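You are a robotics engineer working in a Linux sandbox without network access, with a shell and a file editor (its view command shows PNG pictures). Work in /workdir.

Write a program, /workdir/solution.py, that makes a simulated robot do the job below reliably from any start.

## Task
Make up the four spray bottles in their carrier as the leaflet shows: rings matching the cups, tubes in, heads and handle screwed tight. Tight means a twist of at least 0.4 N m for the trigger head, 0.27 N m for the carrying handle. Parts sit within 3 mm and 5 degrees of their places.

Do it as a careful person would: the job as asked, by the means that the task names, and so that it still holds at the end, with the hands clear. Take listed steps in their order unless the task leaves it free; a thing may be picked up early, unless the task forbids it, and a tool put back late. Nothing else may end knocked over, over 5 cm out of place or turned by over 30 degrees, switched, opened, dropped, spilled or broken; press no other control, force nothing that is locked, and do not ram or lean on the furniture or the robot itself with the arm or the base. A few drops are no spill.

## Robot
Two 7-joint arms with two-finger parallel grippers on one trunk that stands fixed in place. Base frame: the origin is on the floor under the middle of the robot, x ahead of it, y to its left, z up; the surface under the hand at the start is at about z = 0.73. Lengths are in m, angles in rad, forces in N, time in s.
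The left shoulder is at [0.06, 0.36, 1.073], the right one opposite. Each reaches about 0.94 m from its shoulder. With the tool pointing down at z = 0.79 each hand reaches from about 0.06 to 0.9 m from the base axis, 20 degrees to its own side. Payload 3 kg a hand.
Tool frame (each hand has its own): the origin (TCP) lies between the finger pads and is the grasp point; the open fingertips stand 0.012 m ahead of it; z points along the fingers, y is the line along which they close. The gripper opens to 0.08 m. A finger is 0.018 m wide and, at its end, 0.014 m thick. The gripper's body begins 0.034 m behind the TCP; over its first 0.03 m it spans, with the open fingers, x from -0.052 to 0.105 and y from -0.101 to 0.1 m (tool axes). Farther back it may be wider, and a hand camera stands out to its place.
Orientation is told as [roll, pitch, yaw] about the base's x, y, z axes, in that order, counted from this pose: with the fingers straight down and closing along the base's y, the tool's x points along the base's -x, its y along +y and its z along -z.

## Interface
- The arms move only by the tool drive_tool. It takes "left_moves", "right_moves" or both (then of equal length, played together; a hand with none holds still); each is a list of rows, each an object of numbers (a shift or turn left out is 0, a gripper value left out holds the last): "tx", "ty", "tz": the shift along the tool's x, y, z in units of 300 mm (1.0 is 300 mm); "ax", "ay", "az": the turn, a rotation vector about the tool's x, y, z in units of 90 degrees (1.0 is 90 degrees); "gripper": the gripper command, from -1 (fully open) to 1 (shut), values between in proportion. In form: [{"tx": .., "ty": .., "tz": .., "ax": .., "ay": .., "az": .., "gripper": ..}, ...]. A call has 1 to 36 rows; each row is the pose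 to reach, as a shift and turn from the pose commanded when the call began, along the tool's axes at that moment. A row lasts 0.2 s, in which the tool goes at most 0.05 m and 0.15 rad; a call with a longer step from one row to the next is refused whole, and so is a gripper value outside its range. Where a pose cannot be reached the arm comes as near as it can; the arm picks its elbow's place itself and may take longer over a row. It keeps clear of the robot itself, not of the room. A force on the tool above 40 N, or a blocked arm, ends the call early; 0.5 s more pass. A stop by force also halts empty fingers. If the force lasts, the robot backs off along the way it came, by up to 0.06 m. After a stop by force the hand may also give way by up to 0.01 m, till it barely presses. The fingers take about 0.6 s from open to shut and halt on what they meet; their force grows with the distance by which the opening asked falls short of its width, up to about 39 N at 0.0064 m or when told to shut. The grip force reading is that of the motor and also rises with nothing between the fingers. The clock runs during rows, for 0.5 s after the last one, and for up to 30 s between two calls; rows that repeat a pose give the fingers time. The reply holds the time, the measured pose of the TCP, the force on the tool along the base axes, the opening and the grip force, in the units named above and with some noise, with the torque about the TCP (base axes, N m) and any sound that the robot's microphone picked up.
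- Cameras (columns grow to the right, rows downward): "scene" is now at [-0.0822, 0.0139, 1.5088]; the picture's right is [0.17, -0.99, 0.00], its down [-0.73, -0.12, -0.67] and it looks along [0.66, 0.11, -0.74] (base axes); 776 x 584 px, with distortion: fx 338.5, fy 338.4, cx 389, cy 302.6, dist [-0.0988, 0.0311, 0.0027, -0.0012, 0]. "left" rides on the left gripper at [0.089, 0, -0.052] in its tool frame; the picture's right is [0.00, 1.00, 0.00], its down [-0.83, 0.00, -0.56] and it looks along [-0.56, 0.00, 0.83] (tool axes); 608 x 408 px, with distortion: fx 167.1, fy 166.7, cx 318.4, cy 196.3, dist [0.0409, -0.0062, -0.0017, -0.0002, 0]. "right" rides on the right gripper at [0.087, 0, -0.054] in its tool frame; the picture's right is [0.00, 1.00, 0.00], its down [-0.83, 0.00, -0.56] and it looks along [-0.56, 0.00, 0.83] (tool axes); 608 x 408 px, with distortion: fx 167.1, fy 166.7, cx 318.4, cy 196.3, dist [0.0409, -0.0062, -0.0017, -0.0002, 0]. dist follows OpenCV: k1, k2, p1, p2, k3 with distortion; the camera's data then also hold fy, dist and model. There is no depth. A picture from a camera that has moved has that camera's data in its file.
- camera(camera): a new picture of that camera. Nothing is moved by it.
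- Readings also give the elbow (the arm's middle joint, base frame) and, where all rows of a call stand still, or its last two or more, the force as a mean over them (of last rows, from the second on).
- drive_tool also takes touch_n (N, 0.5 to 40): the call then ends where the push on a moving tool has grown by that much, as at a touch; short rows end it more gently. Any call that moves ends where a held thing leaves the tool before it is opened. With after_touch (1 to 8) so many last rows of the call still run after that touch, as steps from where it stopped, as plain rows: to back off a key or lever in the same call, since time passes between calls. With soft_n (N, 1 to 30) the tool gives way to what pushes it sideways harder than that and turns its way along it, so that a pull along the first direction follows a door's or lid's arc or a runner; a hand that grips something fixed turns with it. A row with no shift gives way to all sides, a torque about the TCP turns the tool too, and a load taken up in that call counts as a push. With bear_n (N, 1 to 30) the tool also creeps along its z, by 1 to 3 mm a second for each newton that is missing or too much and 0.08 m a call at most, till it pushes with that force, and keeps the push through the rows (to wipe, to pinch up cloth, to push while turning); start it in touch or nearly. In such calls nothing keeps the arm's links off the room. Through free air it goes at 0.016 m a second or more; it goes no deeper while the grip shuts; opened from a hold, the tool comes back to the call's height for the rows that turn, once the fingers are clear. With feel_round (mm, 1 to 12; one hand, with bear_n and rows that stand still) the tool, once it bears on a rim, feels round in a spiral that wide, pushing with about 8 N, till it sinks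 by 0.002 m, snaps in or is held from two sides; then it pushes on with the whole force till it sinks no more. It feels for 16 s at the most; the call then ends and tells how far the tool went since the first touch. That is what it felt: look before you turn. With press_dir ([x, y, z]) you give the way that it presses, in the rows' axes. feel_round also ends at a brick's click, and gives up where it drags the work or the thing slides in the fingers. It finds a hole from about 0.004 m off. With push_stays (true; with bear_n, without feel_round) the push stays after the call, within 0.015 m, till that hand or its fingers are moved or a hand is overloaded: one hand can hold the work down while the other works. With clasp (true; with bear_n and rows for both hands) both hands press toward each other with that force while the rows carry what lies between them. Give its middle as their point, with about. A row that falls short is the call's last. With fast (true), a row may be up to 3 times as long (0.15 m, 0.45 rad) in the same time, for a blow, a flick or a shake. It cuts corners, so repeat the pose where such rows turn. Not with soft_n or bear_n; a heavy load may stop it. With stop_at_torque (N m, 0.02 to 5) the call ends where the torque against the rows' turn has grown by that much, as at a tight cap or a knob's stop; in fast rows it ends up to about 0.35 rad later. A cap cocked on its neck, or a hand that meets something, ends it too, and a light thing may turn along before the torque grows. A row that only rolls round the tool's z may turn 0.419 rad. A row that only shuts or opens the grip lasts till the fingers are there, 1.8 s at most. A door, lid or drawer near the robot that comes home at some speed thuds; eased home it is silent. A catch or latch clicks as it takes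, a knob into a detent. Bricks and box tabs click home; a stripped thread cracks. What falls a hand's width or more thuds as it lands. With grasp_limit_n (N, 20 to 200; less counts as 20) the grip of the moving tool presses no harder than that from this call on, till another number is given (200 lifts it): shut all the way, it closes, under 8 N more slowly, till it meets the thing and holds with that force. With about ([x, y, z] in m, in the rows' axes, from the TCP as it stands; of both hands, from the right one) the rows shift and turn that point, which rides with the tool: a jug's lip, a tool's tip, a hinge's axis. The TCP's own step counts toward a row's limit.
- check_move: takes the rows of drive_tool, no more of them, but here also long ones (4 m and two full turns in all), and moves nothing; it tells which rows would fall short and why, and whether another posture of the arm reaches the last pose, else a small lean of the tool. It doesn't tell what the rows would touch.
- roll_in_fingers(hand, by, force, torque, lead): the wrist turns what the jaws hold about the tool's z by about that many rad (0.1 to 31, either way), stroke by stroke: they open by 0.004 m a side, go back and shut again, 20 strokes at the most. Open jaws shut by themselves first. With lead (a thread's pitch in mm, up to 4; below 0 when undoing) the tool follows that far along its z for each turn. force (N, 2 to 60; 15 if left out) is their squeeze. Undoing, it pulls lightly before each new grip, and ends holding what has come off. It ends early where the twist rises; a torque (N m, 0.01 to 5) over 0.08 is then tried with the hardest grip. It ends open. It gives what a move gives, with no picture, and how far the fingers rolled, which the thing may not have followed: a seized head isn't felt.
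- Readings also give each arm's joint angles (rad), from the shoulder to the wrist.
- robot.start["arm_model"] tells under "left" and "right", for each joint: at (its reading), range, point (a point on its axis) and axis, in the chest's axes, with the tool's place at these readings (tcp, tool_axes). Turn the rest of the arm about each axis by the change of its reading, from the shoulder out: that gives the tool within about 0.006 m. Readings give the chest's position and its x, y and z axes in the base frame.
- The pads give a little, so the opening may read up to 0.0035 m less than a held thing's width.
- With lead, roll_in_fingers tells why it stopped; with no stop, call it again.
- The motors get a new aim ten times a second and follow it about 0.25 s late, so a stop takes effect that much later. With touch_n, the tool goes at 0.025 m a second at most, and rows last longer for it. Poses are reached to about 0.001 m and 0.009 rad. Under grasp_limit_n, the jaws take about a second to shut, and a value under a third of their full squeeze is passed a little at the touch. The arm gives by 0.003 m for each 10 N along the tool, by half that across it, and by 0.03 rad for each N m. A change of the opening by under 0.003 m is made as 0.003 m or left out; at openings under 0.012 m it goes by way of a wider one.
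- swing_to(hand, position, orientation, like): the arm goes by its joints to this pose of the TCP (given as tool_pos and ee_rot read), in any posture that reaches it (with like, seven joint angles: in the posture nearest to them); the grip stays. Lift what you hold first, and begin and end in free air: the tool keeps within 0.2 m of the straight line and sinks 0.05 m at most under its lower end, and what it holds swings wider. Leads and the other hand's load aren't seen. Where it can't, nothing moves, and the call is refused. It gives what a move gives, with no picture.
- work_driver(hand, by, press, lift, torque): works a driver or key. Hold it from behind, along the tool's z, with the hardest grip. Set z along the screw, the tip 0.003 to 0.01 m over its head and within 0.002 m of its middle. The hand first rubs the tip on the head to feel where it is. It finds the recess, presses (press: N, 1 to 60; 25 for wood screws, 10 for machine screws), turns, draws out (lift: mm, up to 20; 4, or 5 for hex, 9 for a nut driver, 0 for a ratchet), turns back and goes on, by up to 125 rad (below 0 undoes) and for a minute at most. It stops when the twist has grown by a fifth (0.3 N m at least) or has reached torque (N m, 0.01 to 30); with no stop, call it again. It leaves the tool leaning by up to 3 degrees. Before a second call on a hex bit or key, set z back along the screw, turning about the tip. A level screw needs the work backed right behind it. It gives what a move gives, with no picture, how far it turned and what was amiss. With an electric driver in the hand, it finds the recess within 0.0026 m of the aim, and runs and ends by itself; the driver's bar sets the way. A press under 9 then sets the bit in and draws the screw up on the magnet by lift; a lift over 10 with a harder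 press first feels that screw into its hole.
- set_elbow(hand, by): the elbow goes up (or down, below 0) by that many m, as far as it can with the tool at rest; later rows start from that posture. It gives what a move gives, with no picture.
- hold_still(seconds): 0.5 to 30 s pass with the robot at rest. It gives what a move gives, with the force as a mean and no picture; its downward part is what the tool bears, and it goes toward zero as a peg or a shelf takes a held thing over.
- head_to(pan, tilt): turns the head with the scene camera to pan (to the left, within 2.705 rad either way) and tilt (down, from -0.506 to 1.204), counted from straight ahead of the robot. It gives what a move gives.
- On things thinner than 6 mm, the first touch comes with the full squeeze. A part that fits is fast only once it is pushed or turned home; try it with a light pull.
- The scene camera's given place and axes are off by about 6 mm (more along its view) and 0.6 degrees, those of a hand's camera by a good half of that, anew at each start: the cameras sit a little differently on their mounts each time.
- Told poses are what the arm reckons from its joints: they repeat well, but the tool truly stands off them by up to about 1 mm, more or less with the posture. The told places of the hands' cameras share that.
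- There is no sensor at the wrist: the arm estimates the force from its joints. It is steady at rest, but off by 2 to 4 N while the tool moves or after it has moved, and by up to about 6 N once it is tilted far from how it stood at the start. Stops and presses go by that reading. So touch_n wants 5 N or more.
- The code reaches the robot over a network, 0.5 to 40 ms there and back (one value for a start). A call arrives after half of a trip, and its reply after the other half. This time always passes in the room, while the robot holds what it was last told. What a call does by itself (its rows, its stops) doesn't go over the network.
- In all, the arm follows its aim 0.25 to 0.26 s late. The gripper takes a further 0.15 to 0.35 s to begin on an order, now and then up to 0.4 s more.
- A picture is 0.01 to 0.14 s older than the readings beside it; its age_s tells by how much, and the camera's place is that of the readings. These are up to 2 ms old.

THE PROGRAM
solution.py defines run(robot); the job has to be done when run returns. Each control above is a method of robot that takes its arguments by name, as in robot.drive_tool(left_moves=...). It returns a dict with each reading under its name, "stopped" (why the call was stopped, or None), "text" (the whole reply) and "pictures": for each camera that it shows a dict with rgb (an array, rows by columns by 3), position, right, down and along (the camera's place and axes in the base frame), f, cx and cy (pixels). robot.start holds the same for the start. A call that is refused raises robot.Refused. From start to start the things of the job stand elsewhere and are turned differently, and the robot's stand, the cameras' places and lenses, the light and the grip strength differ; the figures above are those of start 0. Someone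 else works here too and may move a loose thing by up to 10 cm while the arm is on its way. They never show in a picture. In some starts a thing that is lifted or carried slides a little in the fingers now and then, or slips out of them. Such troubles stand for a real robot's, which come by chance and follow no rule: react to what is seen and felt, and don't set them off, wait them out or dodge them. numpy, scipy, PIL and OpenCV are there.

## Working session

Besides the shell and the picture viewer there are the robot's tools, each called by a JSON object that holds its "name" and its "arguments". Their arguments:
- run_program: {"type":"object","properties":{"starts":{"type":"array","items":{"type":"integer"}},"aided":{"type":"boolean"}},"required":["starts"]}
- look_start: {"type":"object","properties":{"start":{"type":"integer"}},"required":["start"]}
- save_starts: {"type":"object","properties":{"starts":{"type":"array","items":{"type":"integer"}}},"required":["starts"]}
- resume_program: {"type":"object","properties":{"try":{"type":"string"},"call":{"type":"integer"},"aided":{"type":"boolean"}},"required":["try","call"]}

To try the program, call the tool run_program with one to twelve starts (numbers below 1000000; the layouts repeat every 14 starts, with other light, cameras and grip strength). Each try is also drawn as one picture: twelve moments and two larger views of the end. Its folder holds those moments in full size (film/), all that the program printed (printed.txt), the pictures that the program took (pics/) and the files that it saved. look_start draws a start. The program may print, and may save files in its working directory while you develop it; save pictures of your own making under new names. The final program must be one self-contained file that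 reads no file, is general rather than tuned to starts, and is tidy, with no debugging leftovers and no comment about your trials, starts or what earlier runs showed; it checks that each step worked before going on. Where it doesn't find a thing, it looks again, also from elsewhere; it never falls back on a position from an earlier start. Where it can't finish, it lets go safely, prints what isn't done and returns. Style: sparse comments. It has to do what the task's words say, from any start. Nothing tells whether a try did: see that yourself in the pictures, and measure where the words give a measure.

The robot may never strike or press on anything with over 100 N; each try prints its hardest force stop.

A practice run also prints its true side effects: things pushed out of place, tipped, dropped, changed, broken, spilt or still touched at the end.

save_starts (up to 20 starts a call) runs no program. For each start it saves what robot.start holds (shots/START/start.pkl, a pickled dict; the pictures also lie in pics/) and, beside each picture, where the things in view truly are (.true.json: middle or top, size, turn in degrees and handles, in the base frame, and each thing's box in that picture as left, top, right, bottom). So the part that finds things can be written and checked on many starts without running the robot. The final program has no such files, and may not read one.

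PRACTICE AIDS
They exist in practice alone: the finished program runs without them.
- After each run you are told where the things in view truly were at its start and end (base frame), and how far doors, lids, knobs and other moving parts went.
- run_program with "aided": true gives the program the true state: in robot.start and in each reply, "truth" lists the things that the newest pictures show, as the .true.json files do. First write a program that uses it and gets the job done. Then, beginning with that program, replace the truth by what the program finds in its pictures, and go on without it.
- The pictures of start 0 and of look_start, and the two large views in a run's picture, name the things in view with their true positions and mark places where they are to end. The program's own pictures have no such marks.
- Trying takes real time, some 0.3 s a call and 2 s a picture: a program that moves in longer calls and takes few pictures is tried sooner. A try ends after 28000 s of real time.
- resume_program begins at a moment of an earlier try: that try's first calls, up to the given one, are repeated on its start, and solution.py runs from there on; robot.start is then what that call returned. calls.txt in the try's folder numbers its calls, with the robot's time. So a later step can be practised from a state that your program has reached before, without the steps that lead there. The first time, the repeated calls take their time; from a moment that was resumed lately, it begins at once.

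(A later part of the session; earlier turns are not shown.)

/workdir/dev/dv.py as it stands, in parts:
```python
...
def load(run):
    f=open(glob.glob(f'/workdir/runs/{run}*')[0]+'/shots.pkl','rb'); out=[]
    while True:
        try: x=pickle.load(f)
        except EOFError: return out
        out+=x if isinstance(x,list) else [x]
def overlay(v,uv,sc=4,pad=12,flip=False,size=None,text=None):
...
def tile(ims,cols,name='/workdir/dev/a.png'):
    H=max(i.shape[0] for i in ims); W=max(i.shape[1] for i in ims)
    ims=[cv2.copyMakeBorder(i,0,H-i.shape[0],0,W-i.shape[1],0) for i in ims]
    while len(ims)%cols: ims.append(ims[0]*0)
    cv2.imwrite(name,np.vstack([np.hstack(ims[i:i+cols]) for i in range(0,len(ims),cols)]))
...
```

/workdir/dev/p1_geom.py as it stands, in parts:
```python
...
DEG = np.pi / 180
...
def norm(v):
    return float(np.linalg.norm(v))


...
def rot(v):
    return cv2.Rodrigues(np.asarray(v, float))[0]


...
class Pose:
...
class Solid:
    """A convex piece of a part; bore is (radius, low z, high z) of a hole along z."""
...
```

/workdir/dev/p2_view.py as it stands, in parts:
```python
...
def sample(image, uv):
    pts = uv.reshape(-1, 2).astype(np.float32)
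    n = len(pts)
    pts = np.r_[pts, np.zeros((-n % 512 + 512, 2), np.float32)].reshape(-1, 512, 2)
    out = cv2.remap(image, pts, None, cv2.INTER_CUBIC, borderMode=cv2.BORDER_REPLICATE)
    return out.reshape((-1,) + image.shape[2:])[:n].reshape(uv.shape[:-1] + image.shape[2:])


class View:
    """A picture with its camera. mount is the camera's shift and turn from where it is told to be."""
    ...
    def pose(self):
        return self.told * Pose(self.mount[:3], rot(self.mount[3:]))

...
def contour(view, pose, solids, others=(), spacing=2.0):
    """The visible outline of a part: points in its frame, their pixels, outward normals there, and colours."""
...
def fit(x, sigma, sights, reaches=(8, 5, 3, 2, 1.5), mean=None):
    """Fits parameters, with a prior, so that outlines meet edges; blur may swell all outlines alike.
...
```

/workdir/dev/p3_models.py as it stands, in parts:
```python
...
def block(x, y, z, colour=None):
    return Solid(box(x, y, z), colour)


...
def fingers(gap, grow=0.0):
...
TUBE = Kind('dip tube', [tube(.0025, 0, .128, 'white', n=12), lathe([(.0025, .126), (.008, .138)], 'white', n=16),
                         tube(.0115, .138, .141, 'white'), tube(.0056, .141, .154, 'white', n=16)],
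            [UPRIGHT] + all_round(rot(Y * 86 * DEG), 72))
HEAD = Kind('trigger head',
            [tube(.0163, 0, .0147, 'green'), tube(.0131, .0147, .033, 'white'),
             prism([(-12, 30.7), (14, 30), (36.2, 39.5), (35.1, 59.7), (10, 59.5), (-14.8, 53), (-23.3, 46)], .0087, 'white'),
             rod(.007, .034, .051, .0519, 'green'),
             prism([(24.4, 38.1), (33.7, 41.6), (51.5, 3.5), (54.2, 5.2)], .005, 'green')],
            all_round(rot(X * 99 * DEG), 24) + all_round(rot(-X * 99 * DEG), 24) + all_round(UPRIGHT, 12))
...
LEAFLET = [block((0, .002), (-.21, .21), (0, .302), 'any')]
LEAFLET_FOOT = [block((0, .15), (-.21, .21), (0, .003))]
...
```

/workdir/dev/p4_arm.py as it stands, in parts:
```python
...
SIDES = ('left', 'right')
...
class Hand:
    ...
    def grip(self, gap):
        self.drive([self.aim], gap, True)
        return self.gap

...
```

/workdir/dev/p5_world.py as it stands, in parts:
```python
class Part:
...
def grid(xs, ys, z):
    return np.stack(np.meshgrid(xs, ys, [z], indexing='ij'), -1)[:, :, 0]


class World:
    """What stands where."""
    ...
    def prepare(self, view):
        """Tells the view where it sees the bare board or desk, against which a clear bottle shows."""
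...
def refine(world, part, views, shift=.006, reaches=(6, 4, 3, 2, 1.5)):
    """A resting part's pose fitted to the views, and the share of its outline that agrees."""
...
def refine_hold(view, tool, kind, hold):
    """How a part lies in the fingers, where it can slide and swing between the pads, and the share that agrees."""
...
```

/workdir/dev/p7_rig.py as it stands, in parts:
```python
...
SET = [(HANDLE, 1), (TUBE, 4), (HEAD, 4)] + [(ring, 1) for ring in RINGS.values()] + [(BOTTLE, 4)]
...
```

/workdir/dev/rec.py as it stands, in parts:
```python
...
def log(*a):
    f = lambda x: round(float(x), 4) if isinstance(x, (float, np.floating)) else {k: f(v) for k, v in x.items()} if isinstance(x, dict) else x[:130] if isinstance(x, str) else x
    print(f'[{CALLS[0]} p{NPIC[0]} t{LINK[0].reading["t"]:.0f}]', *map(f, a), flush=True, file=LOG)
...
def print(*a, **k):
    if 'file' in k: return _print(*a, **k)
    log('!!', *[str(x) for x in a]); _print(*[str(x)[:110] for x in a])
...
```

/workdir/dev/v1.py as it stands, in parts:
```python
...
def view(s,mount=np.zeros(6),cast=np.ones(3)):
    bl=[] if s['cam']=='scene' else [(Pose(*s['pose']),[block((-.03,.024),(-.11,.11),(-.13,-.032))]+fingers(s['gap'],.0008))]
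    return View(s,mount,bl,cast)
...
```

```bash
cd /workdir; cat > dev/lg.sh <<'E'
#!/bin/bash
# lg.sh run_start [from-pattern] [lines]
grep -v "\] home\|\] found\|\] gap\|\] room\|\] at grip.*None" /workdir/runs/$1/log.txt | sed -n "/${2:-.}/,\$p" | head -${3:-40} | cut -c1-${4:-170} | sed 's/stopped in row \([0-9]*\) ([a-z]* hand): the force on the tool changed.*/touch \1/; s/  */ /g'
E
chmod +x dev/lg.sh; dev/lg.sh 021_start7; echo; dev/lg.sh 021_start4 "step 4 " 75; grep -h SLIP runs/021*/log.txt | cut -c1-200
```

```text
[13 p4 t22] calibrated left [ 0.0042 -0.0028 -0.0028 -0.0027 0.0064 -0.0037] [0.5409 0.0549 0.7409] 0.8629
[22 p7 t40] calibrated right [ 0.0005 -0.0014 -0.0053 0.002 0.0027 0.0051] [0.5399 0.0551 0.7414] 0.8797
[24 p7 t46] !! stopping: moving the right hand: stopped in row 12 (right hand): the arm was blocked; the commanded pose is now the measured one
[26 p7 t47] !! not done: everything
[26 p7 t47] end cpu 2 wall 52

[121 p22 t182] === step 4 fit_ring(0,) cpu 16 wall 237
[121 p22 t182] pick blue ring right [0.4611 0.062 0.7481] 0 0.0405 0.6983
[126 p23 t191] confirm blue ring [0.4625 0.0614 0.748 ] [ 0.0014 -0.0006 -0.0001] [ 0.2706 -1.0521 -0.5214] 0.9292
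[133 p24 t202] hold blue ring [-0.0008 0. 0.0006] [-0.0614 -0.7454 0.0113] 0.8037
[133 p24 t202] marks [-0.0002 -0.0001 -0. ] 0.8684
[137 p24 t210] insert -0.0 [ 0.0003 0.0009 -0. ] [1.4 1.1 0.4] touch 17
[138 p24 t211] press 0.002 -0.0001 [1. 1.9 2.6] []
[139 p24 t212] press 0.004 -0.0001 [0.5 1.8 5.9] []
[140 p24 t213] press 0.006 -0.0002 [1. 1.5 8.7] []
[141 p24 t214] press 0.008 -0.0002 [-0.9 0.3 12. ] []
[142 p24 t215] press 0 -0.0001 [ 1. 1.1 -0.4] []
[144 p24 t218] === step 5 fit_ring(1,) cpu 19 wall 290
[144 p24 t218] pick green ring left [0.6067 0.4627 0.7368] 0 0.0405 0.79
[149 p25 t227] confirm green ring [0.6062 0.4632 0.7368] [-0.0004 0.0005 -0. ] [0.4256 0.2113 0.0003] 0.8257
[156 p26 t240] hold green ring [-0.0028 -0. 0.0011] [ 0.0192 -0.9293 0.0961] 0.8351
[156 p26 t240] marks [-0.0018 -0.0002 0. ] 0.8684
[161 p26 t248] insert -0.0003 [ 0.0006 -0.0012 -0.0003] [-0.1 0.4 0.7] touch 17
[163 p26 t252] === step 6 fit_ring(2,) cpu 21 wall 326
[163 p26 t252] pick red ring left [0.4715 0.2112 0.7478] 15 0.0405 0.8389
[166 p27 t259] confirm red ring [0.4726 0.2107 0.7479] [ 0.0011 -0.0005 0.0001] [-1.4379 -2.6582 1.1479] 0.9478
[174 p28 t269] hold red ring [-0.0011 0.0003 -0.0007] [-0.2146 0.865 0.0863] 0.8099
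[174 p28 t269] marks [ 0.0003 -0.0004 0.0001] 0.9559
[179 p28 t277] insert 0.0007 [ 0.0002 -0.0007 0.0007] [0.2 0.8 1.2] touch 16
[181 p28 t280] === step 7 fit_ring(3,) cpu 26 wall 359
[181 p28 t280] pick yellow ring left [0.4951 0.4252 0.7471] 15 0.0405 0.81
[184 p29 t286] confirm yellow ring [0.4955 0.4249 0.7473] [ 0.0004 -0.0003 0.0002] [ 0.8315 -2.5139 -0.458 ] 0.9211
[191 p30 t298] hold yellow ring [-0.0001 0.0003 -0.0012] [ 0.0517 0.5785 -0.1011] 0.8145
[191 p30 t298] marks [0. 0.0008 0. ] 0.9028
[196 p30 t306] insert 0.0009 [ 0.0007 -0.0005 0.0009] [ 0.2 -0.5 0.9] touch 17
[198 p30 t309] === step 8 fit_tube(0,) cpu 28 wall 393
[198 p30 t309] pick dip tube right [ 0.7288 -0.192 0.8188] 0 0.01 0.0136
[203 p31 t317] confirm dip tube [ 0.7318 -0.1934 0.8187] [ 0.003 -0.0014 -0.0001] [0.0398 0.0114 0.2736] 0.625
[210 p32 t327] hold dip tube [-0.0281 0.0016 0.0017] [-0.5436 -9.6872 -0.0695] 0.4884
[210 p32 t327] marks [-0.001 -0.0023 -0. ] 0.9032
[213 p33 t331] hold dip tube [0.0208 0.0001 0.0015] [-0.0543 7.8232 -0.0197] 0.8208
[213 p33 t331] marks [-0.0017 -0.0022 -0. ] 0.7143
[216 p34 t333] hold dip tube [ 0.0079 -0.0001 -0.0005] [0.0228 3.1825 0.0036] 0.2291
[216 p34 t333] marks [-0.0012 -0.0018 -0. ] 0.6066
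[221 p34 t340] insert 0.1347 [0.001 0.0002 0.1347] [2.1 1.3 0.6] touch 8
[226 p35 t344] hold dip tube [0.0402 0.0004 0.004 ] [-0.1076 14.5986 0.0043] 0.0935
[226 p35 t344] marks [-0.0009 -0.0015 -0. ] 0.5593
[229 p35 t349] insert 0.1349 [-0.0001 0. 0.1349] [1.2 0.9 0.4] touch 8
[234 p35 t354] insert 0.1349 [ 0.0001 -0.001 0.1349] [1.3 1.2 1.1] touch 7
[237 p35 t358] insert 0.1349 [0.0006 0.0001 0.1349] [1.3 0.9 1.1] touch 7
[240 p35 t362] insert 0.1348 [-0.0002 0.0005 0.1348] [1. 1.7 0.5] touch 8
[243 p35 t366] insert 0.1184 [0.0003 0.0002 0.1184] [1.5 2.6 1.1] touch 11
[246 p35 t371] insert 0.1174 [0.0001 0.0002 0.1174] [1.7 1.5 0.2] touch 11
[251 p35 t382] insert 0.0217 [-0.0004 -0.0005 0.0217] [1.2 1.1 0.7] touch 31
[256 p36 t387] hold dip tube [ 0.0137 -0. -0.0013] [ 0.0138 5.3735 -0.0108] 0.5283
[256 p36 t387] marks [-0.0008 -0.001 -0. ] 0.625
[259 p37 t390] hold dip tube [ 0.0104 0.0005 -0.004 ] [-0.1273 4.301 -0.0144] 0.5593
[259 p37 t390] marks [-0.0009 -0.002 -0. ] 0.7368
[262 p38 t392] hold dip tube [ 0.0015 -0.0001 0.0027] [ 0.0624 0.0399 -0.022 ] 0.3378
[262 p38 t392] marks [-0.0008 -0.0023 -0. ] 0.8525
[268 p38 t405] insert -0.0014 [ 0.0001 0.0008 -0.0014] [1.5 0.2 6. ] None
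[269 p38 t406] press 0.002 0.0 [1.9 0.2 3.5] []
[270 p38 t407] press 0.004 -0.0001 [ 1.9 -0.1 6. ] []
[271 p38 t408] press 0.006 -0.0002 [ 2.2 -0.3 8.9] []
[272 p38 t410] press 0.008 -0.0002 [ 1.7 0.3 11.5] []
[273 p38 t411] press 0 0.0004 [1.8 0.2 0.7] []
[275 p38 t414] === step 9 fit_tube(1,) cpu 33 wall 560
[275 p38 t414] pick dip tube right [ 0.7286 -0.2462 0.8187] 0 0.01 0.0141
[278 p39 t417] confirm dip tube [ 0.7298 -0.2468 0.8186] [ 0.0012 -0.0006 -0.0001] [0.0485 0.0216 0.3647] 0.5439
[285 p40 t426] hold dip tube [-0.035 0.0003 0.004 ] [ -0.1244 -13.2238 0.0015] 0.2195
[285 p40 t426] marks [-0.0007 0.0009 0. ] 0.7869
[291 p40 t440] insert 0.0002 [0.001 0.0002 0.0002] [1.7 1.1 8.1] None
[294 p40 t444] === step 10 fit_tube(2,) cpu 34 wall 600
[294 p40 t444] pick dip tube right [ 0.7276 -0.2996 0.8184] 0 0.01 0.016
[297 p41 t447] confirm dip tube [ 0.7282 -0.3 0.8182] [ 0.0007 -0.0004 -0.0002] [ 0.0656 0.0108 -0.2769] 0.5614
[304 p42 t458] hold dip tube [-0.0135 -0.002 0.0008] [ 0.7163 -4.8865 0.0913] 0.57
[304 p42 t458] marks [-0.0013 0.0006 0. ] 0.8033
[307 p43 t459] hold dip tube [-0.0044 0.0004 -0.0002] [-0.0575 -1.5323 -0.0923] 0.8842
[307 p43 t459] marks [-0.0017 0.0007 0. ] 0.6557
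[312 p43 t466] insert 0.1191 [0.0002 0.0003 0.1191] [ 1.3 2. -0.6] touch 11
[317 p44 t470] hold dip tube [-0.0015 0.0013 -0.0004] [-0.3723 -0.7653 -0.1072] 0.6842
[91 p19 t135] SLIP bottle [0.7871 0.3366 0.9021] 0.0 stopped in row 4 (left hand): the held thing left the tool; the commanded pose is now the measured one
[56 p15 t84] SLIP bottle [0.4779 0.0557 0.9305] 0.0 stopped in row 4 (right hand): the held thing left the tool; the commanded pose is now the measured one
[190 p33 t289] SLIP green ring [ 0.4519 -0.0979  0.8998] 0.0011 stopped in row 7 (right hand): the held thing left the tool; the commanded pose is now the measured one
```

```bash
cd /workdir/dev; cat >> dv.py <<'E'
def log(*a): pass
KINDS={k.name:k for k,_ in SET}
def world_of(s):
    w=World(Pose(*s['station']),s['colours'])
    w.leaflet=[(Pose(*p),m) for p,m in zip(s['leaflet'],(LEAFLET,LEAFLET_FOOT))]
    w.parts=[Part(KINDS[k],Pose(*p),st) for k,p,st in s['parts']]
    return w
def view_of(p,w=None,s=None):
    s=s or p['state']; w=w or world_of(s)
    if p['cam']=='scene': return w.prepare(View(p,s['scene'][0],cast=s['scene'][1]))
    h=s['hands'][p['cam']=='right']
    shade=[block((-.03,.024),(-.11,.11),(-.13,-.032))]+fingers(round(p['gap'],3),.001)
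    return w.prepare(View(p,h[0],[(Pose(*p['pose']),shade)],h[1]))
def held(p):
    h=p['state']['hands'][p['cam']=='right']; return KINDS[h[2]],Pose(*h[3])
E
cat > y1.py <<'E'
from dv import *
ims=[]
for run,idx in (('021_start4',(31,39,41)),('021_start9',None),('021_start11',None)):
    sh=load(run)
    if idx is None: idx=[i for i,p in enumerate(sh) if p['cam']!='scene' and p['state'] and p['state']['hands'][p['cam']=='right'][2]=='dip tube'][:1]
    for i in idx:
        p=sh[i]; v=view_of(p); k,hold=held(p); T=Pose(*p['pose'])
        P,uv,n,c=contour(v,T*hold,k.solids); h2,a=refine_hold(v,T,k,hold); uv2=contour(v,T*h2,k.solids)[1]
        ims.append(overlay(v,[uv,uv2],pad=25,size=560,flip=True,text=f'{i} {a:.2f}'))
tile(ims,5)
E
timeout 300 python3 y1.py
```

```text
(no output)
```

View /workdir/dev/a.png

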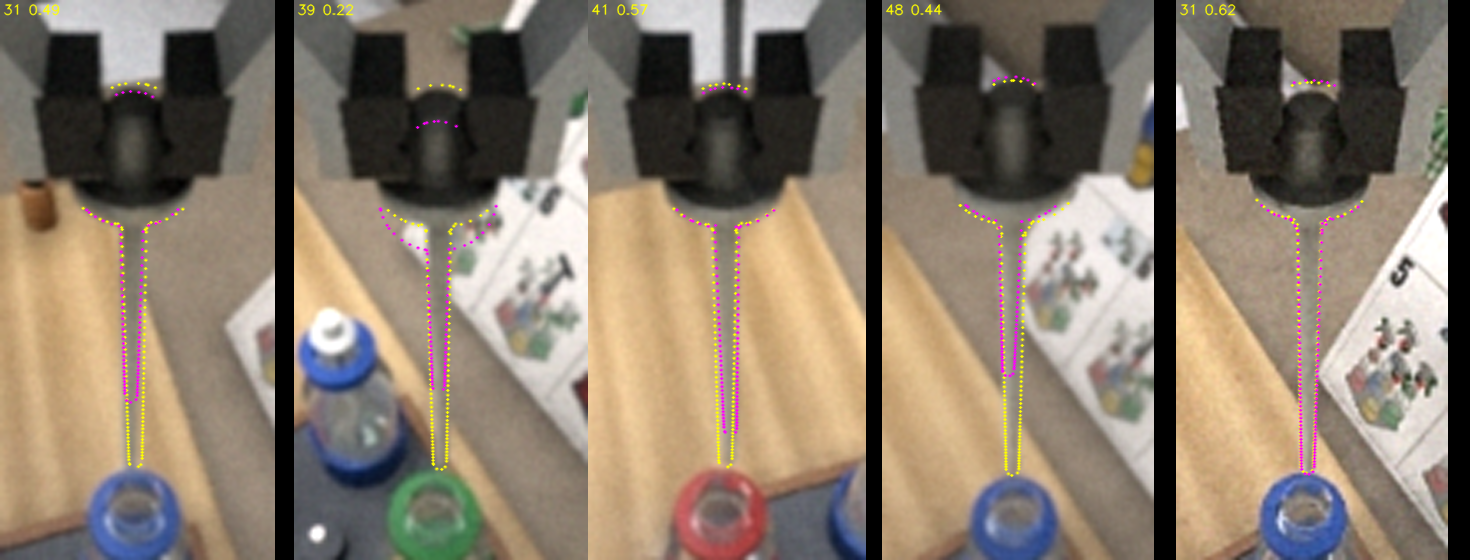

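```bash
cd /workdir/dev; cat > y2.py <<'E'
from dv import *
import glob
for d in sorted(glob.glob('/workdir/runs/021*')):
    run=d.split('/')[-1]; sh=load(run); last=None
    for i,p in enumerate(sh):
        s=p['state']
        if p['cam']=='scene' or not s or not s['hands'][p['cam']=='right'][2]: last=None; continue
        k,hold=held(p); T=Pose(*p['pose'])
        if last: continue
        last=1
        c=(T*hold)(k.middle); t=[x for x in p['truth'] if k.name.split()[-1] in x['name']]
        if not t: print(run,i,k.name,'no truth'); continue
        x=min(t,key=lambda x:norm(x['centre']-c)); print(run[4:],i,k.name,np.round(T.R.T@(x['centre']-c)*1000,1),'tilt',x['tilt'])
E
timeout 300 python3 y2.py
```

```text
start10 15 bottle [-1.4 -0.6  1.6] tilt 0
start10 17 bottle [-1.4  0.1  0.8] tilt 1
start10 27 bottle [-2.3 -0.7  3.2] tilt 1
start10 29 bottle [0.3 0.2 3.5] tilt 2
start10 33 blue ring [-1.1 -0.   3.6] tilt 0
start10 35 green ring [0.4 0.1 0.3] tilt 1
start10 37 red ring [-0.7 -0.3  0.4] tilt 1
start10 39 yellow ring [2.  0.3 0.4] tilt 0
start10 41 dip tube [0.6 0.7 0.2] tilt 1
start10 47 dip tube [ 0.2 -0.9  0.1] tilt 0
start10 49 dip tube [ 0.3 -1.   0.6] tilt 1
start10 56 dip tube [ 0.2 -1.6  0.9] tilt 1
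start10 58 trigger head [-0.4 -0.7  3.5] tilt 3
start10 67 trigger head [-1.  -0.   3.2] tilt 4
start10 76 trigger head [-0.9 -0.2  1.7] tilt 4
start10 85 trigger head [-0.1 -0.6  2.5] tilt 3
start11 15 bottle [ 0.1 -0.7  0. ] tilt 1
start11 17 bottle [-0.5 -0.2  1.4] tilt 0
start11 19 bottle [-0.9 -0.4  0.4] tilt 0
start11 21 bottle [1.6 0.6 0.4] tilt 1
start11 23 blue ring [ 0.1 -0.9 -0.1] tilt 2
start11 25 green ring [-0.3 -0.2  1.4] tilt 0
start11 27 red ring [-1.7 -1.   0.1] tilt 0
start11 29 yellow ring [ 0.6 -0.8  0.9] tilt 3
start11 31 dip tube [-0.  -0.3  1.4] tilt 0
start11 34 dip tube [ 0.2 -0.5  0.2] tilt 1
start11 45 dip tube [ 0.6 -1.2  0.5] tilt 1
start11 48 dip tube [ 0.2 -0.9 -0.4] tilt 1
start11 60 dip tube [ 0.1 -1.1 -0.9] tilt 1
start4 15 bottle [-1.4 -1.   0.5] tilt 0
start4 17 bottle [ 0.1 -0.9  0.4] tilt 0
start4 19 bottle [ 0.6 -1.5 -0.6] tilt 1
start4 21 bottle [-0.6  0.3  2.3] tilt 1
start4 23 blue ring [0.8 0.1 0.4] tilt 0
start4 25 green ring [-1.8  0.   1.1] tilt 0
start4 27 red ring [-0.6 -0.7 -0.2] tilt 2
start4 29 yellow ring [ 0.4 -0.2 -0.7] tilt 1
start4 31 dip tube [0.5 1.2 0.7] tilt 1
start4 39 dip tube [ 0.9 -0.4  0.7] tilt 1
start4 41 dip tube [-0.1 -1.1  0.9] tilt 1
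start4 53 dip tube [ 1.2 -0.7 -0.3] tilt 0
start8 15 bottle [-0.8  0.   1.3] tilt 0
start8 17 bottle [0.4 0.6 1. ] tilt 1
start9 23 bottle [ 1.3  0.5 -0.9] tilt 0
start9 25 bottle [0.  0.6 0.8] tilt 0
start9 27 bottle [ 0.  -0.1 -1. ] tilt 0
start9 29 bottle [-0.1  0.1  0.1] tilt 0
start9 31 blue ring [-0.4  0.3 -0.1] tilt 0
start9 41 green ring [ 1.3 -0.2 -0.2] tilt 1
start9 43 red ring [-0.2  0.1 -0.1] tilt 1
start9 46 yellow ring [ 2.3 -0.7  1.2] tilt 3
start9 48 dip tube [ 1.3  0.3 -0.3] tilt 0
start9 65 dip tube [0.7 0.2 1.7] tilt 1
start9 71 dip tube [ 0.9 -0.7  0.5] tilt 0
start9 75 dip tube [ 0.2 -0.8 -0.6] tilt 1
```

```bash
cd /workdir; dev/lg.sh 021_start10 "step 12 " 80
```

```text
[413 p57 t617] === step 12 fit_head(0,) cpu 43 wall 776
[413 p57 t617] pick trigger head right [ 0.4307 -0.0995 0.7556] -55 0.0306 1.2508
[416 p58 t624] confirm trigger head [ 0.4301 -0.0986 0.7568] [-0.0006 0.001 0.0013] [ 3.9803 -7.1267 1.122 ] 0.7674
[423 p59 t636] hold trigger head [-0.0014 0.0001 0.0003] [-6.0343 4.1792 -3.5881] 0.7282
[423 p59 t636] marks [-0.0001 0.0001 0. ] 0.0
[423 p59 t636] !! trying again: the trigger head can not be put in place as it is held
[454 p66 t675] pick trigger head right [ 0.4305 -0.0994 0.7549] -55 0.0306 1.3095
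[457 p67 t686] confirm trigger head [ 0.4302 -0.0985 0.7569] [-0.0003 0.0009 0.002 ] [ 5.8771 -4.2797 1.2737] 0.825
[464 p68 t698] hold trigger head [-0.0008 0.0002 -0.0005] [-5.9335 5.1465 -3.4003] 0.7596
[464 p68 t698] marks [-0.0001 0.0002 0.0001] 0.0
[464 p68 t698] !! trying again: the trigger head can not be put in place as it is held
[495 p75 t736] pick trigger head right [ 0.4308 -0.0983 0.755 ] -55 0.0306 1.3022
[498 p76 t747] confirm trigger head [ 0.4304 -0.0977 0.7567] [-0.0004 0.0006 0.0017] [ 5.4108 -6.8008 1.0995] 0.8012
[506 p77 t761] hold trigger head [-0.0003 0.0001 -0.0019] [-6.6587 4.2384 -3.9868] 0.7568
[506 p77 t761] marks [-0. 0.0001 0.0001] 0.1053
[506 p77 t761] !! trying again: the trigger head can not be put in place as it is held
[538 p84 t800] pick trigger head right [ 0.4318 -0.0976 0.755 ] -55 0.0306 1.3143
[541 p85 t812] confirm trigger head [ 0.4309 -0.0963 0.7565] [-0.0009 0.0013 0.0016] [ 4.1481 -5.7429 1.444 ] 0.7886
[549 p86 t825] hold trigger head [ 0.0005 0. -0.0006] [-5.048 3.152 -3.119] 0.8108
[549 p86 t825] marks [-0.0001 0.0003 0.0001] 0.0
[554 p86 t832] insert 0.0016 [-0.0001 -0.0003 0.0016] [-1.1 -2.7 -0.6] touch 15
[557 p87 t835] confirm trigger head [0.7061 0.0176 0.9219] [ 0.0011 -0.0003 0.001 ] [ 0.0295 0.0768 -1.0174] 0.5325
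[557 p87 t835] === step 13 run_down(0,) cpu 80 wall 1017
[557 p87 t835] turn grip right 0 -120.0 200.0
[560 p88 t842] confirm trigger head [0.7063 0.0185 0.9219] [0.0002 0.0009 0. ] [-0.1199 -0.0058 2.8134] 0.5285
[566 p88 t863] stroke 320.0 0.0028 [-2.6 -1.9 7.9] [-0.27 0.15 0.03] 0.0174
[569 p88 t883] stroke 640.0 0.0053 [-2.2 -2.9 8.5] [-0.37 0.14 -0.06] 0.0174
[572 p88 t902] stroke 960.0 0.006 [-3.6 -2.5 12. ] [-0.37 0.42 -0.03] 0.0174
[575 p88 t906] === step 14 tighten(0,) cpu 82 wall 1159
[575 p88 t906] tighten left -68 69.9267 -110.0 0
[575 p88 t906] turn grip left 0 -150.0 160.0
[577 p88 t916] !! trying again: moving the right hand: stopped in row 15 (right hand): the arm was blocked (forearm on something outside); the commanded pose is n
[600 p95 t937] tighten left -68 69.9267 -110.0 0
[600 p95 t937] turn grip left 0 -150.0 160.0
[603 p96 t951] confirm trigger head [ 0.6961 -0.0058 0.9153] [-0.0001 0.0005 0.0005] [ 0.1384 -0.0264 -0.222 ] 0.6129
[617 p97 t974] confirm trigger head [ 0.6872 -0.004 0.916 ] [-0.0015 0.0009 0.001 ] [0.1256 0.088 0.592 ] 0.5449
[627 p97 t987] twist -7.7933 0.2533 {'left': 0.3367, 'right': 0.1033} {'left': 0.5733, 'right': -0.1667}
[631 p97 t991] twist -11.7933 0.4867 {'left': 0.09, 'right': 0.3233} {'left': 0.5733, 'right': -0.1667}
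[635 p97 t995] twist -15.7933 0.5433 {'left': 0.01, 'right': 0.3567} {'left': 0.5733, 'right': -0.1667}
[639 p97 t999] twist -19.7933 0.6933 {'left': -0.2267, 'right': 0.42} {'left': 0.5733, 'right': -0.1667}
[643 p97 t1003] twist -23.7933 0.7683 {'left': -0.17, 'right': 0.6267} {'left': 0.5733, 'right': -0.1667}
[649 p97 t1014] === step 15 aim_nozzle(0,) cpu 102 wall 1337
[649 p97 t1014] turn grip left 0 -280.0 30.0
[652 p98 t1024] confirm trigger head [ 0.6822 -0.0019 0.9168] [ 0.0001 -0.001 0.0002] [-0.2019 -0.126 2.9379] 0.6429
[659 p98 t1037] === step 16 fit_head(1,) cpu 104 wall 1362
[659 p98 t1037] pick trigger head right [ 0.4792 -0.1863 0.7553] -85 0.0306 0.6603
[664 p99 t1046] confirm trigger head [ 0.4799 -0.1866 0.7556] [ 0.0007 -0.0003 0.0003] [-0.5892 0.5026 0.3641] 0.8012
[666 p99 t1049] at grip trigger head [ 0.0043 -0.0013 0.0163] touch 5
[666 p99 t1049] !! trying again: the fingers met something on their way to the trigger head
[693 p106 t1074] pick trigger head right [ 0.4795 -0.1867 0.7551] -85 0.0306 0.6654
[696 p107 t1083] confirm trigger head [ 0.4803 -0.1868 0.7553] [ 0.0008 -0.0001 0.0002] [-0.4614 0.2322 0.3739] 0.7898
[698 p107 t1086] at grip trigger head [ 0.0042 -0.0016 0.0165] touch 6
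[698 p107 t1086] !! trying again: the fingers met something on their way to the trigger head
[725 p114 t1112] pick trigger head right [ 0.48 -0.1867 0.7549] -85 0.0306 0.6854
[728 p115 t1121] confirm trigger head [ 0.4803 -0.1866 0.7553] [0.0003 0.0001 0.0004] [-0.6852 0.361 0.1615] 0.8118
[730 p115 t1124] at grip trigger head [ 0.004 -0.0016 0.0168] touch 5
[730 p115 t1124] !! trying again: the fingers met something on their way to the trigger head
[757 p122 t1150] pick trigger head right [ 0.4795 -0.1863 0.7551] -85 0.0306 0.6678
[760 p123 t1158] confirm trigger head [ 0.4802 -0.1867 0.7552] [ 0.0007 -0.0005 0.0001] [-0.9014 0.292 0.2025] 0.7861
[762 p123 t1161] at grip trigger head [ 0.0042 -0.0012 0.0172] touch 5
[762 p123 t1161] !! trying again: the fingers met something on their way to the trigger head
[789 p130 t1186] pick trigger head right [ 0.4797 -0.1866 0.7551] -85 0.0306 0.6731
[792 p131 t1196] confirm trigger head [ 0.4799 -0.1865 0.7554] [0.0002 0. 0.0003] [-0.6827 0.7354 0.0101] 0.8129
[794 p131 t1199] at grip trigger head [ 0.0039 -0.0015 0.0169] touch 6
[794 p131 t1199] !! trying again: the fingers met something on their way to the trigger head
[804 p133 t1210] !! trying again: the left hand finds no way
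[804 p133 t1210] !! stopping: it failed time and again
[804 p133 t1210] !! the hands are not clear: the left hand finds no way
[804 p133 t1210] !! not done: head at the green cup; head screwed down at the green cup; head tight at the green cup; nozzle outward at the green cup;
[804 p133 t1210] end cpu 144 wall 1544
```

```bash
cd /workdir/dev; cat > y3.py <<'E'
from dv import *
for run,idx in (('021_start7',range(0,7)),('021_start8',list(range(7,22))),('021_start10',[8,11,13,14,57,60,63,65,87,88,91,94,99,102,105,106,109,112,113,116,119,123,126,130,131,132])):
    sh=load(run); print(run)
    for i in idx:
        if i>=len(sh): break
        r=sh[i]['reading']; print(i,sh[i]['cam'][0],*[f"{np.round(r[s+'_joint angles'],2)} {np.round(r[s+'_elbow'],2)}" for s in SIDES])
st=pickle.load(open('/workdir/shots/0/start.pkl','rb')); print(st['arm_model']['right'])
E
timeout 300 python3 y3.py; ./lg.sh 021_start8 "step 2" 8
```

```text
021_start7
0 s [-0.09 -1.01  0.05  2.49  0.04  1.66 -0.06] [-0.16  0.34  1.31] [ 0.25 -1.02 -0.13  2.49 -0.12  1.67  0.18] [-0.16 -0.43  1.31]
1 l [-0.04  0.22  0.63  2.18 -0.18  0.8   1.92] [0.2  0.32 1.37] [ 0.25 -1.02 -0.13  2.49 -0.12  1.67  0.18] [-0.16 -0.43  1.31]
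2 l [-0.38  0.32  0.99  2.17 -0.37  0.82 -0.38] [0.22 0.35 1.36] [ 0.25 -1.02 -0.13  2.49 -0.12  1.67  0.18] [-0.16 -0.43  1.31]
3 l [-0.18  0.29  0.77  2.16 -0.28  0.79  0.77] [0.22 0.33 1.36] [ 0.25 -1.02 -0.13  2.49 -0.12  1.67  0.18] [-0.16 -0.43  1.31]
4 r [-0.2  -1.02  0.11  2.49  0.1   1.66 -0.14] [-0.16  0.3   1.31] [ 0.32  0.44  0.44  1.84 -0.22  0.92 -0.36] [ 0.24 -0.26  1.33]
5 r [-0.2  -1.02  0.11  2.49  0.1   1.66 -0.14] [-0.16  0.3   1.31] [ 0.65  0.39  0.06  1.87 -0.03  0.87  1.94] [ 0.21 -0.24  1.33]
6 r [-0.2  -1.02  0.11  2.49  0.1   1.66 -0.14] [-0.16  0.3   1.31] [ 0.48  0.44  0.24  1.84 -0.13  0.88  0.78] [ 0.23 -0.25  1.32]
021_start8
7 l [ 0.04 -0.83  0.41  2.81  0.36  1.31  0.18] [-0.12  0.33  1.34] [ 0.24 -1.03 -0.13  2.5  -0.11  1.67  0.17] [-0.16 -0.43  1.31]
8 l [-0.21 -0.18  0.36  2.33  0.09  1.16  0.09] [0.09 0.34 1.4 ] [ 0.24 -1.03 -0.13  2.5  -0.11  1.67  0.17] [-0.16 -0.43  1.31]
9 l [-0.4  -0.27  0.06  2.44 -0.04  1.14 -0.31] [0.06 0.35 1.4 ] [ 0.24 -1.03 -0.13  2.5  -0.11  1.67  0.17] [-0.16 -0.43  1.31]
10 r [-0.27 -1.03  0.15  2.49  0.13  1.67 -0.18] [-0.16  0.29  1.31] [ 0.44 -0.34  0.44  2.48  0.31  1.11  0.69] [ 0.01 -0.34  1.4 ]
11 r [-0.27 -1.02  0.15  2.49  0.13  1.67 -0.18] [-0.16  0.29  1.31] [ 0.24 -0.87 -0.01  2.88  0.04  1.3   0.22] [-0.12 -0.4   1.34]
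12 r [-0.27 -1.03  0.15  2.49  0.13  1.67 -0.18] [-0.16  0.29  1.31] [ 0.22 -0.25 -0.02  2.41  0.03  1.15  0.18] [ 0.06 -0.36  1.4 ]
13 s [-0.27 -1.02  0.15  2.49  0.13  1.67 -0.18] [-0.16  0.29  1.31] [ 0.13 -1.02 -0.08  2.5  -0.06  1.66  0.09] [-0.16 -0.4   1.31]
14 l [-0.1   0.13  0.43  2.28 -0.08  0.75 -0.43] [0.18 0.34 1.38] [ 0.13 -1.02 -0.08  2.5  -0.06  1.66  0.09] [-0.16 -0.4   1.31]
15 l [ 0.16  0.42  0.59  1.86 -0.28  0.94 -0.43] [0.24 0.28 1.33] [ 0.13 -1.02 -0.08  2.5  -0.06  1.66  0.09] [-0.16 -0.4   1.31]
16 l [ 0.01 -0.15  0.5   2.6   0.12  0.67 -0.6 ] [0.08 0.32 1.4 ] [ 0.13 -1.02 -0.08  2.5  -0.06  1.66  0.09] [-0.16 -0.4   1.31]
17 l [ 0.07  0.21  0.5   2.12 -0.13  0.84 -0.39] [0.19 0.31 1.37] [ 0.13 -1.02 -0.08  2.5  -0.06  1.66  0.09] [-0.16 -0.4   1.31]
18 l [-0.09 -0.83  0.57  2.83  0.58  1.24  0.67] [-0.12  0.3   1.34] [ 0.13 -1.02 -0.08  2.5  -0.06  1.66  0.09] [-0.16 -0.4   1.31]
19 l [-0.38 -0.16  0.55  2.36  0.24  1.06  0.64] [0.1  0.33 1.4 ] [ 0.13 -1.02 -0.08  2.5  -0.06  1.66  0.09] [-0.16 -0.4   1.31]
20 l [-0.6  -0.25  0.28  2.46  0.13  1.1   0.2 ] [0.07 0.34 1.4 ] [ 0.13 -1.02 -0.08  2.5  -0.06  1.66  0.09] [-0.16 -0.4   1.31]
21 r [-0.31 -1.03  0.18  2.49  0.15  1.68 -0.2 ] [-0.15  0.28  1.31] [ 0.47 -0.32  0.4   2.51  0.18  1.1   0.14] [ 0.02 -0.34  1.4 ]
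021_start10
8 l [-0.06  0.3   0.29  1.75 -0.04  1.27  0.24] [0.23 0.35 1.35] [ 0.14 -1.02 -0.08  2.49 -0.07  1.66  0.09] [-0.16 -0.4   1.31]
11 r [-0.21 -1.01  0.11  2.49  0.1   1.67 -0.14] [-0.16  0.3   1.31] [ 0.05 -0.35 -0.01  2.51  0.01  1.15  0.04] [ 0.03 -0.36  1.4 ]
13 s [-0.21 -1.01  0.11  2.48  0.1   1.67 -0.14] [-0.16  0.3   1.31] [ 0.03 -1.02 -0.02  2.5  -0.01  1.66  0.02] [-0.16 -0.37  1.31]
14 l [ 0.03  0.45  0.32  1.82 -0.18  0.89 -0.58] [0.27 0.33 1.32] [ 0.03 -1.01 -0.02  2.5  -0.01  1.66  0.02] [-0.16 -0.37  1.31]
57 r [ 0.39 -1.05 -0.21  2.49 -0.18  1.68  0.26] [-0.15  0.46  1.3 ] [ 0.52  0.48  0.35  2.24 -0.87  1.13 -0.32] [ 0.23 -0.23  1.32]
60 l [ 0.53  0.33 -0.38  1.77  0.04  1.22 -0.48] [0.23 0.3  1.35] [ 0.31 -1.03 -0.16  2.49 -0.14  1.68  0.2 ] [-0.15 -0.44  1.31]
63 r [ 0.19 -1.02 -0.1   2.49 -0.09  1.66  0.12] [-0.16  0.41  1.31] [ 0.13 -0.31 -0.07  2.54  0.1   1.06  0.63] [ 0.04 -0.37  1.4 ]
65 s [ 0.19 -1.02 -0.1   2.49 -0.09  1.66  0.12] [-0.16  0.41  1.31] [ 0.16 -1.02 -0.09  2.49 -0.08  1.66  0.11] [-0.16 -0.4   1.31]
87 r [-0.14 -1.01  0.08  2.49  0.07  1.66 -0.09] [-0.16  0.32  1.31] [ 0.52  0.65  0.01  1.3  -0.01  1.19 -0.08] [ 0.28 -0.23  1.27]
88 l [ 0.05 -0.21  0.35  2.42  0.03  1.1  -0.25] [0.07 0.33 1.4 ] [ 0.68 -1.1  -0.36  2.5  -0.31  1.69  0.49] [-0.11 -0.54  1.28]
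91 r [-0.24 -1.03  0.13  2.5   0.11  1.66 -0.16] [-0.16  0.3   1.31] [ 0.85 -0.03 -0.23  2.26  0.18  0.99  1.13] [ 0.12 -0.32  1.39]
94 s [-0.24 -1.03  0.13  2.5   0.11  1.66 -0.16] [-0.16  0.3   1.31] [ 0.45 -1.06 -0.24  2.49 -0.21  1.69  0.3 ] [-0.14 -0.48  1.3 ]
99 l [-0.07 -0.25  0.47  2.39  0.19  1.15  0.28] [0.06 0.32 1.4 ] [ 0.37 -1.03 -0.2   2.48 -0.17  1.68  0.24] [-0.15 -0.46  1.3 ]
102 r [-0.26 -1.02  0.14  2.49  0.12  1.67 -0.18] [-0.16  0.29  1.31] [ 0.56 -0.08  0.04  2.24  0.11  1.13  0.54] [ 0.11 -0.33  1.39]
105 s [-0.26 -1.02  0.14  2.49  0.12  1.67 -0.18] [-0.16  0.29  1.31] [ 0.22 -1.02 -0.12  2.48 -0.1   1.67  0.14] [-0.16 -0.42  1.31]
106 r [-0.26 -1.02  0.14  2.49  0.12  1.67 -0.18] [-0.16  0.29  1.31] [0.38 0.31 0.   2.4  0.29 0.61 0.55] [ 0.22 -0.29  1.35]
109 l [-0.68  0.17  0.55  2.01 -0.01  1.14  0.49] [0.18 0.4  1.37] [ 0.2  -1.01 -0.12  2.48 -0.1   1.67  0.13] [-0.16 -0.41  1.31]
112 r [-0.39 -1.04  0.21  2.48  0.18  1.69 -0.26] [-0.15  0.26  1.3 ] [ 0.24  0.19 -0.2   1.95 -0.06  1.15 -0.54] [ 0.2  -0.34  1.37]
113 s [-0.39 -1.04  0.21  2.48  0.18  1.69 -0.26] [-0.15  0.26  1.3 ] [ 0.11 -1.02 -0.07  2.5  -0.05  1.65  0.06] [-0.16 -0.39  1.31]
116 l [-0.28  0.35  0.53  1.77 -0.26  1.24 -0.27] [0.24 0.37 1.34] [ 0.13 -1.   -0.07  2.48 -0.06  1.66  0.1 ] [-0.16 -0.4   1.31]
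119 r [-0.46 -1.06  0.24  2.48  0.21  1.7  -0.31] [-0.14  0.24  1.3 ] [-0.06 -0.31  0.12  2.54  0.17  1.05  0.56] [ 0.04 -0.35  1.4 ]
123 l [-0.56 -0.37  0.92  2.37  0.37  1.2   0.14] [0.04 0.27 1.39] [ 0.08 -1.   -0.04  2.48 -0.04  1.66  0.05] [-0.16 -0.38  1.31]
126 r [-0.55 -1.08  0.29  2.48  0.26  1.72 -0.36] [-0.13  0.21  1.29] [ 0.22 -0.08  0.38  2.22  0.14  1.14  0.52] [ 0.11 -0.32  1.39]
130 r [-0.55 -1.08  0.29  2.48  0.26  1.72 -0.36] [-0.13  0.21  1.29] [0.14 0.31 0.25 2.41 0.17 0.6  0.63] [ 0.23 -0.32  1.35]
131 l [-0.88 -0.56  1.22  2.37  0.71  1.22  0.53] [0.03 0.2  1.36] [ 0.07 -1.   -0.04  2.49 -0.03  1.66  0.05] [-0.16 -0.38  1.31]
132 l [-1.98 -0.63  1.98  1.74  0.7   1.35  0.41] [0.21 0.2  1.31] [ 0.07 -1.   -0.04  2.49 -0.03  1.66  0.05] [-0.16 -0.38  1.31]
{'at': [0.32952, 0.28379, 0.0939, 1.70955, -0.02862, 1.14982, 0.4311], 'range': [[-2.86234, 2.86234], [-1.72788, 1.72788], [-2.86234, 2.86234], [0.10472, 3.03687], [-2.86234, 2.86234], [-0.57596, 3.12414], [-3.64774, 2.07694]], 'point': [[0.06, -0.36, 0.0], [0.06, -0.36, 0.0], [0.1437, -0.3314, 0.3034], [0.2158, -0.2985, 0.2804], [0.5658, -0.14, 0.1987], [0.5658, -0.14, 0.1987], [0.6457, -0.1032, 0.0917]], 'axis': [[0.0, 0.0, 1.0], [-0.3236, 0.9462, 0.0], [0.2649, 0.0906, 0.96], [-0.4074, 0.9129, 0.0263], [0.829, 0.3817, -0.4088], [-0.4182, 0.9084, 0.0001], [-0.0002, 0.0, -1.0]], 'slides': [False, False, False, False, False, False, False], 'tcp': [0.6456, -0.1032, -0.0083], 'tool_axes': [[-1.0, -0.0003, 0.0002], [-0.0003, 1.0, 0.0], [-0.0002, 0.0, -1.0]]}
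[86 p18 t120] === step 2 fit_bottle(3,) cpu 13 wall 151
[86 p18 t120] pick bottle right [0.2729 0.2481 0.8178] 0 0.0235 0.5088
[88 p18 t123] !! trying again: the right hand finds no way
[111 p25 t143] pick bottle right [0.2734 0.2484 0.8171] 0 0.0235 0.5122
[111 p25 t143] !! trying again: the right hand finds no way
[134 p32 t168] pick bottle right [0.2733 0.2484 0.8167] 0 0.0235 0.5097
[134 p32 t168] !! trying again: the right hand finds no way
[157 p39 t193] pick bottle right [0.2729 0.2484 0.8181] 0 0.0235 0.5088
```

```bash
cd /workdir/dev; cat > y4.py <<'E'
from dv import *
sh=load('021_start10'); ims=[]
for i in (57,98):
    p=sh[i]; w=world_of(p['state']); v=view_of(p,w); T=Pose(*p['pose'])
    part=min((q for q in w.parts if q.kind is HEAD),key=lambda q:norm(q.middle-T.p))
    uv=contour(v,*part.thing)[1]; pose,a=refine(w,part,[v],.004,(10,7,5,3,2,1.5))
    ims.append(overlay(v,[uv,contour(v,pose,HEAD.solids)[1]],pad=45,size=600,flip=True,text=f'{i} {a:.2f}'))
    print(part.pose.R.round(2), T.R.round(2), [x for x in p['truth'] if norm(x['centre']-part.middle)<.1])
for i in (85,):
    p=sh[i]; w=world_of(p['state']); v=view_of(p,w); T=Pose(*p['pose']); k,hold=held(p)
    t=w.parts[p['state']['stacks'][0]['dip tube']]
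    ims.append(overlay(v,[contour(v,T*hold,k.solids)[1],contour(v,t.pose,TUBE.solids[2:])[1]],pad=35,size=600,flip=True))
tile(ims,3)
E
timeout 300 python3 y4.py
```

```text
[[ 0.96  0.05 -0.29]
 [ 0.29 -0.12  0.95]
 [ 0.01 -0.99 -0.13]] [[ 0.21 -0.96  0.21]
 [-0.71 -0.29 -0.64]
 [ 0.68 -0.01 -0.74]] [{'name': 'dip tube', 'centre': [0.524, -0.089, 0.752], 'size': [0.023, 0.023, 0.154], 'yaw': -42.0, 'tilt': 89, 'foot_top_z': [0.736, 0.768]}, {'name': 'trigger head', 'centre': [0.431, -0.1, 0.754], 'size': [0.079, 0.032, 0.06], 'yaw': -163.0, 'tilt': 99, 'foot_top_z': [0.734, 0.775]}]
[[-0.39 -0.13  0.91]
 [-0.92  0.06 -0.39]
 [-0.01 -0.99 -0.14]] [[-0.9   0.39 -0.21]
 [ 0.37  0.92  0.09]
 [ 0.23  0.01 -0.97]] [{'name': 'trigger head', 'centre': [0.48, -0.187, 0.754], 'size': [0.079, 0.032, 0.06], 'yaw': 67.0, 'tilt': 99, 'foot_top_z': [0.734, 0.775]}]
```

View /workdir/dev/a.png

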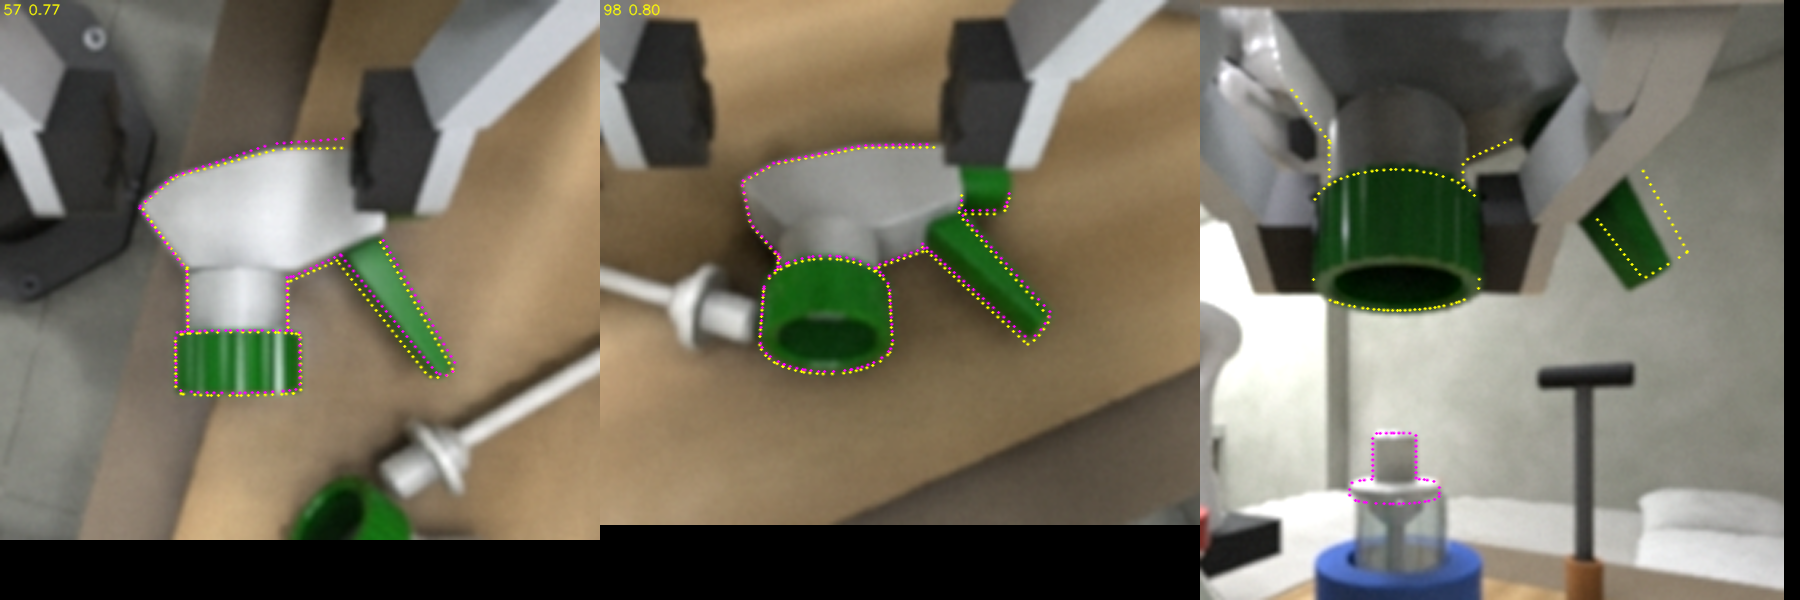

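```bash
cd /workdir/dev; cat > y5.py <<'E'
from dv import *
import glob
cases=[]
for d in sorted(glob.glob('/workdir/runs/021*')):
    run=d.split('/')[-1]; sh=load(run); last=None
    for i,p in enumerate(sh):
        s=p['state']
        if p['cam']=='scene' or not s or not s['hands'][p['cam']=='right'][2]: last=None; continue
        if last: continue
        last=1; cases.append((run,i,p))
pickle.dump(cases,open('holds.pkl','wb'))
E
python3 y5.py; cat > y6.py <<'E'
from dv import *
import matplotlib; matplotlib.use('Agg'); import matplotlib.pyplot as plt
cases=[c for c in pickle.load(open('holds.pkl','rb')) if held(c[2])[0] is TUBE]
SOL=[Solid(s.verts,'any',s.bore) for s in TUBE.solids]
def strength(view,pose,solids):
    _,uv,n,_=contour(view,pose,solids,spacing=1)
    s=np.arange(-1.5,1.51,.5); line=uv[:,None]+s[:,None]*n[:,None]; side=np.c_[-n[:,1],n[:,0]][:,None]
    rgb=np.log(8+sum(sample(view.rgb,line+k*side) for k in (-1,0,1)).clip(0)/3)
    return np.linalg.norm(rgb[:,4:]-rgb[:,:-4],axis=2).max(1)
fig,ax=plt.subplots(4,4,figsize=(16,10))
for a,(run,i,p) in zip(ax.flat,cases):
    v=view_of(p); k,hold=held(p); T=Pose(*p['pose'])
    x,ag,_=fit(np.zeros(6),[.003,.0004,.003,.008,.01,.008],lambda x:[(v,T*Pose(x[:3],rot(x[3:]))*hold,SOL,[])],(4,3,2,1.5))
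    h=Pose(x[:3],rot(x[3:]))*hold; sw=np.arange(-15,15.1,1)
    for cap,tau in ((.2,.5),(.12,.6)):
        a.plot(sw,[np.sum(np.minimum(strength(v,T*Pose(R=rot(Y*t*DEG))*h,SOL[:1])/cap,1)-tau) for t in sw])
    a.set_title(f'{run[4:]} {i} {np.round(x[:3]*1000,1)} {ag:.2f}',fontsize=9); a.grid()
plt.tight_layout(); plt.savefig('a.png',dpi=80)
E
timeout 300 python3 y6.py
```

```text
Traceback (most recent call last):
  File "/workdir/dev/y6.py", line 2, in <module>
    import matplotlib; matplotlib.use('Agg'); import matplotlib.pyplot as plt
    ^^^^^^^^^^^^^^^^^
ModuleNotFoundError: No module named 'matplotlib'
```

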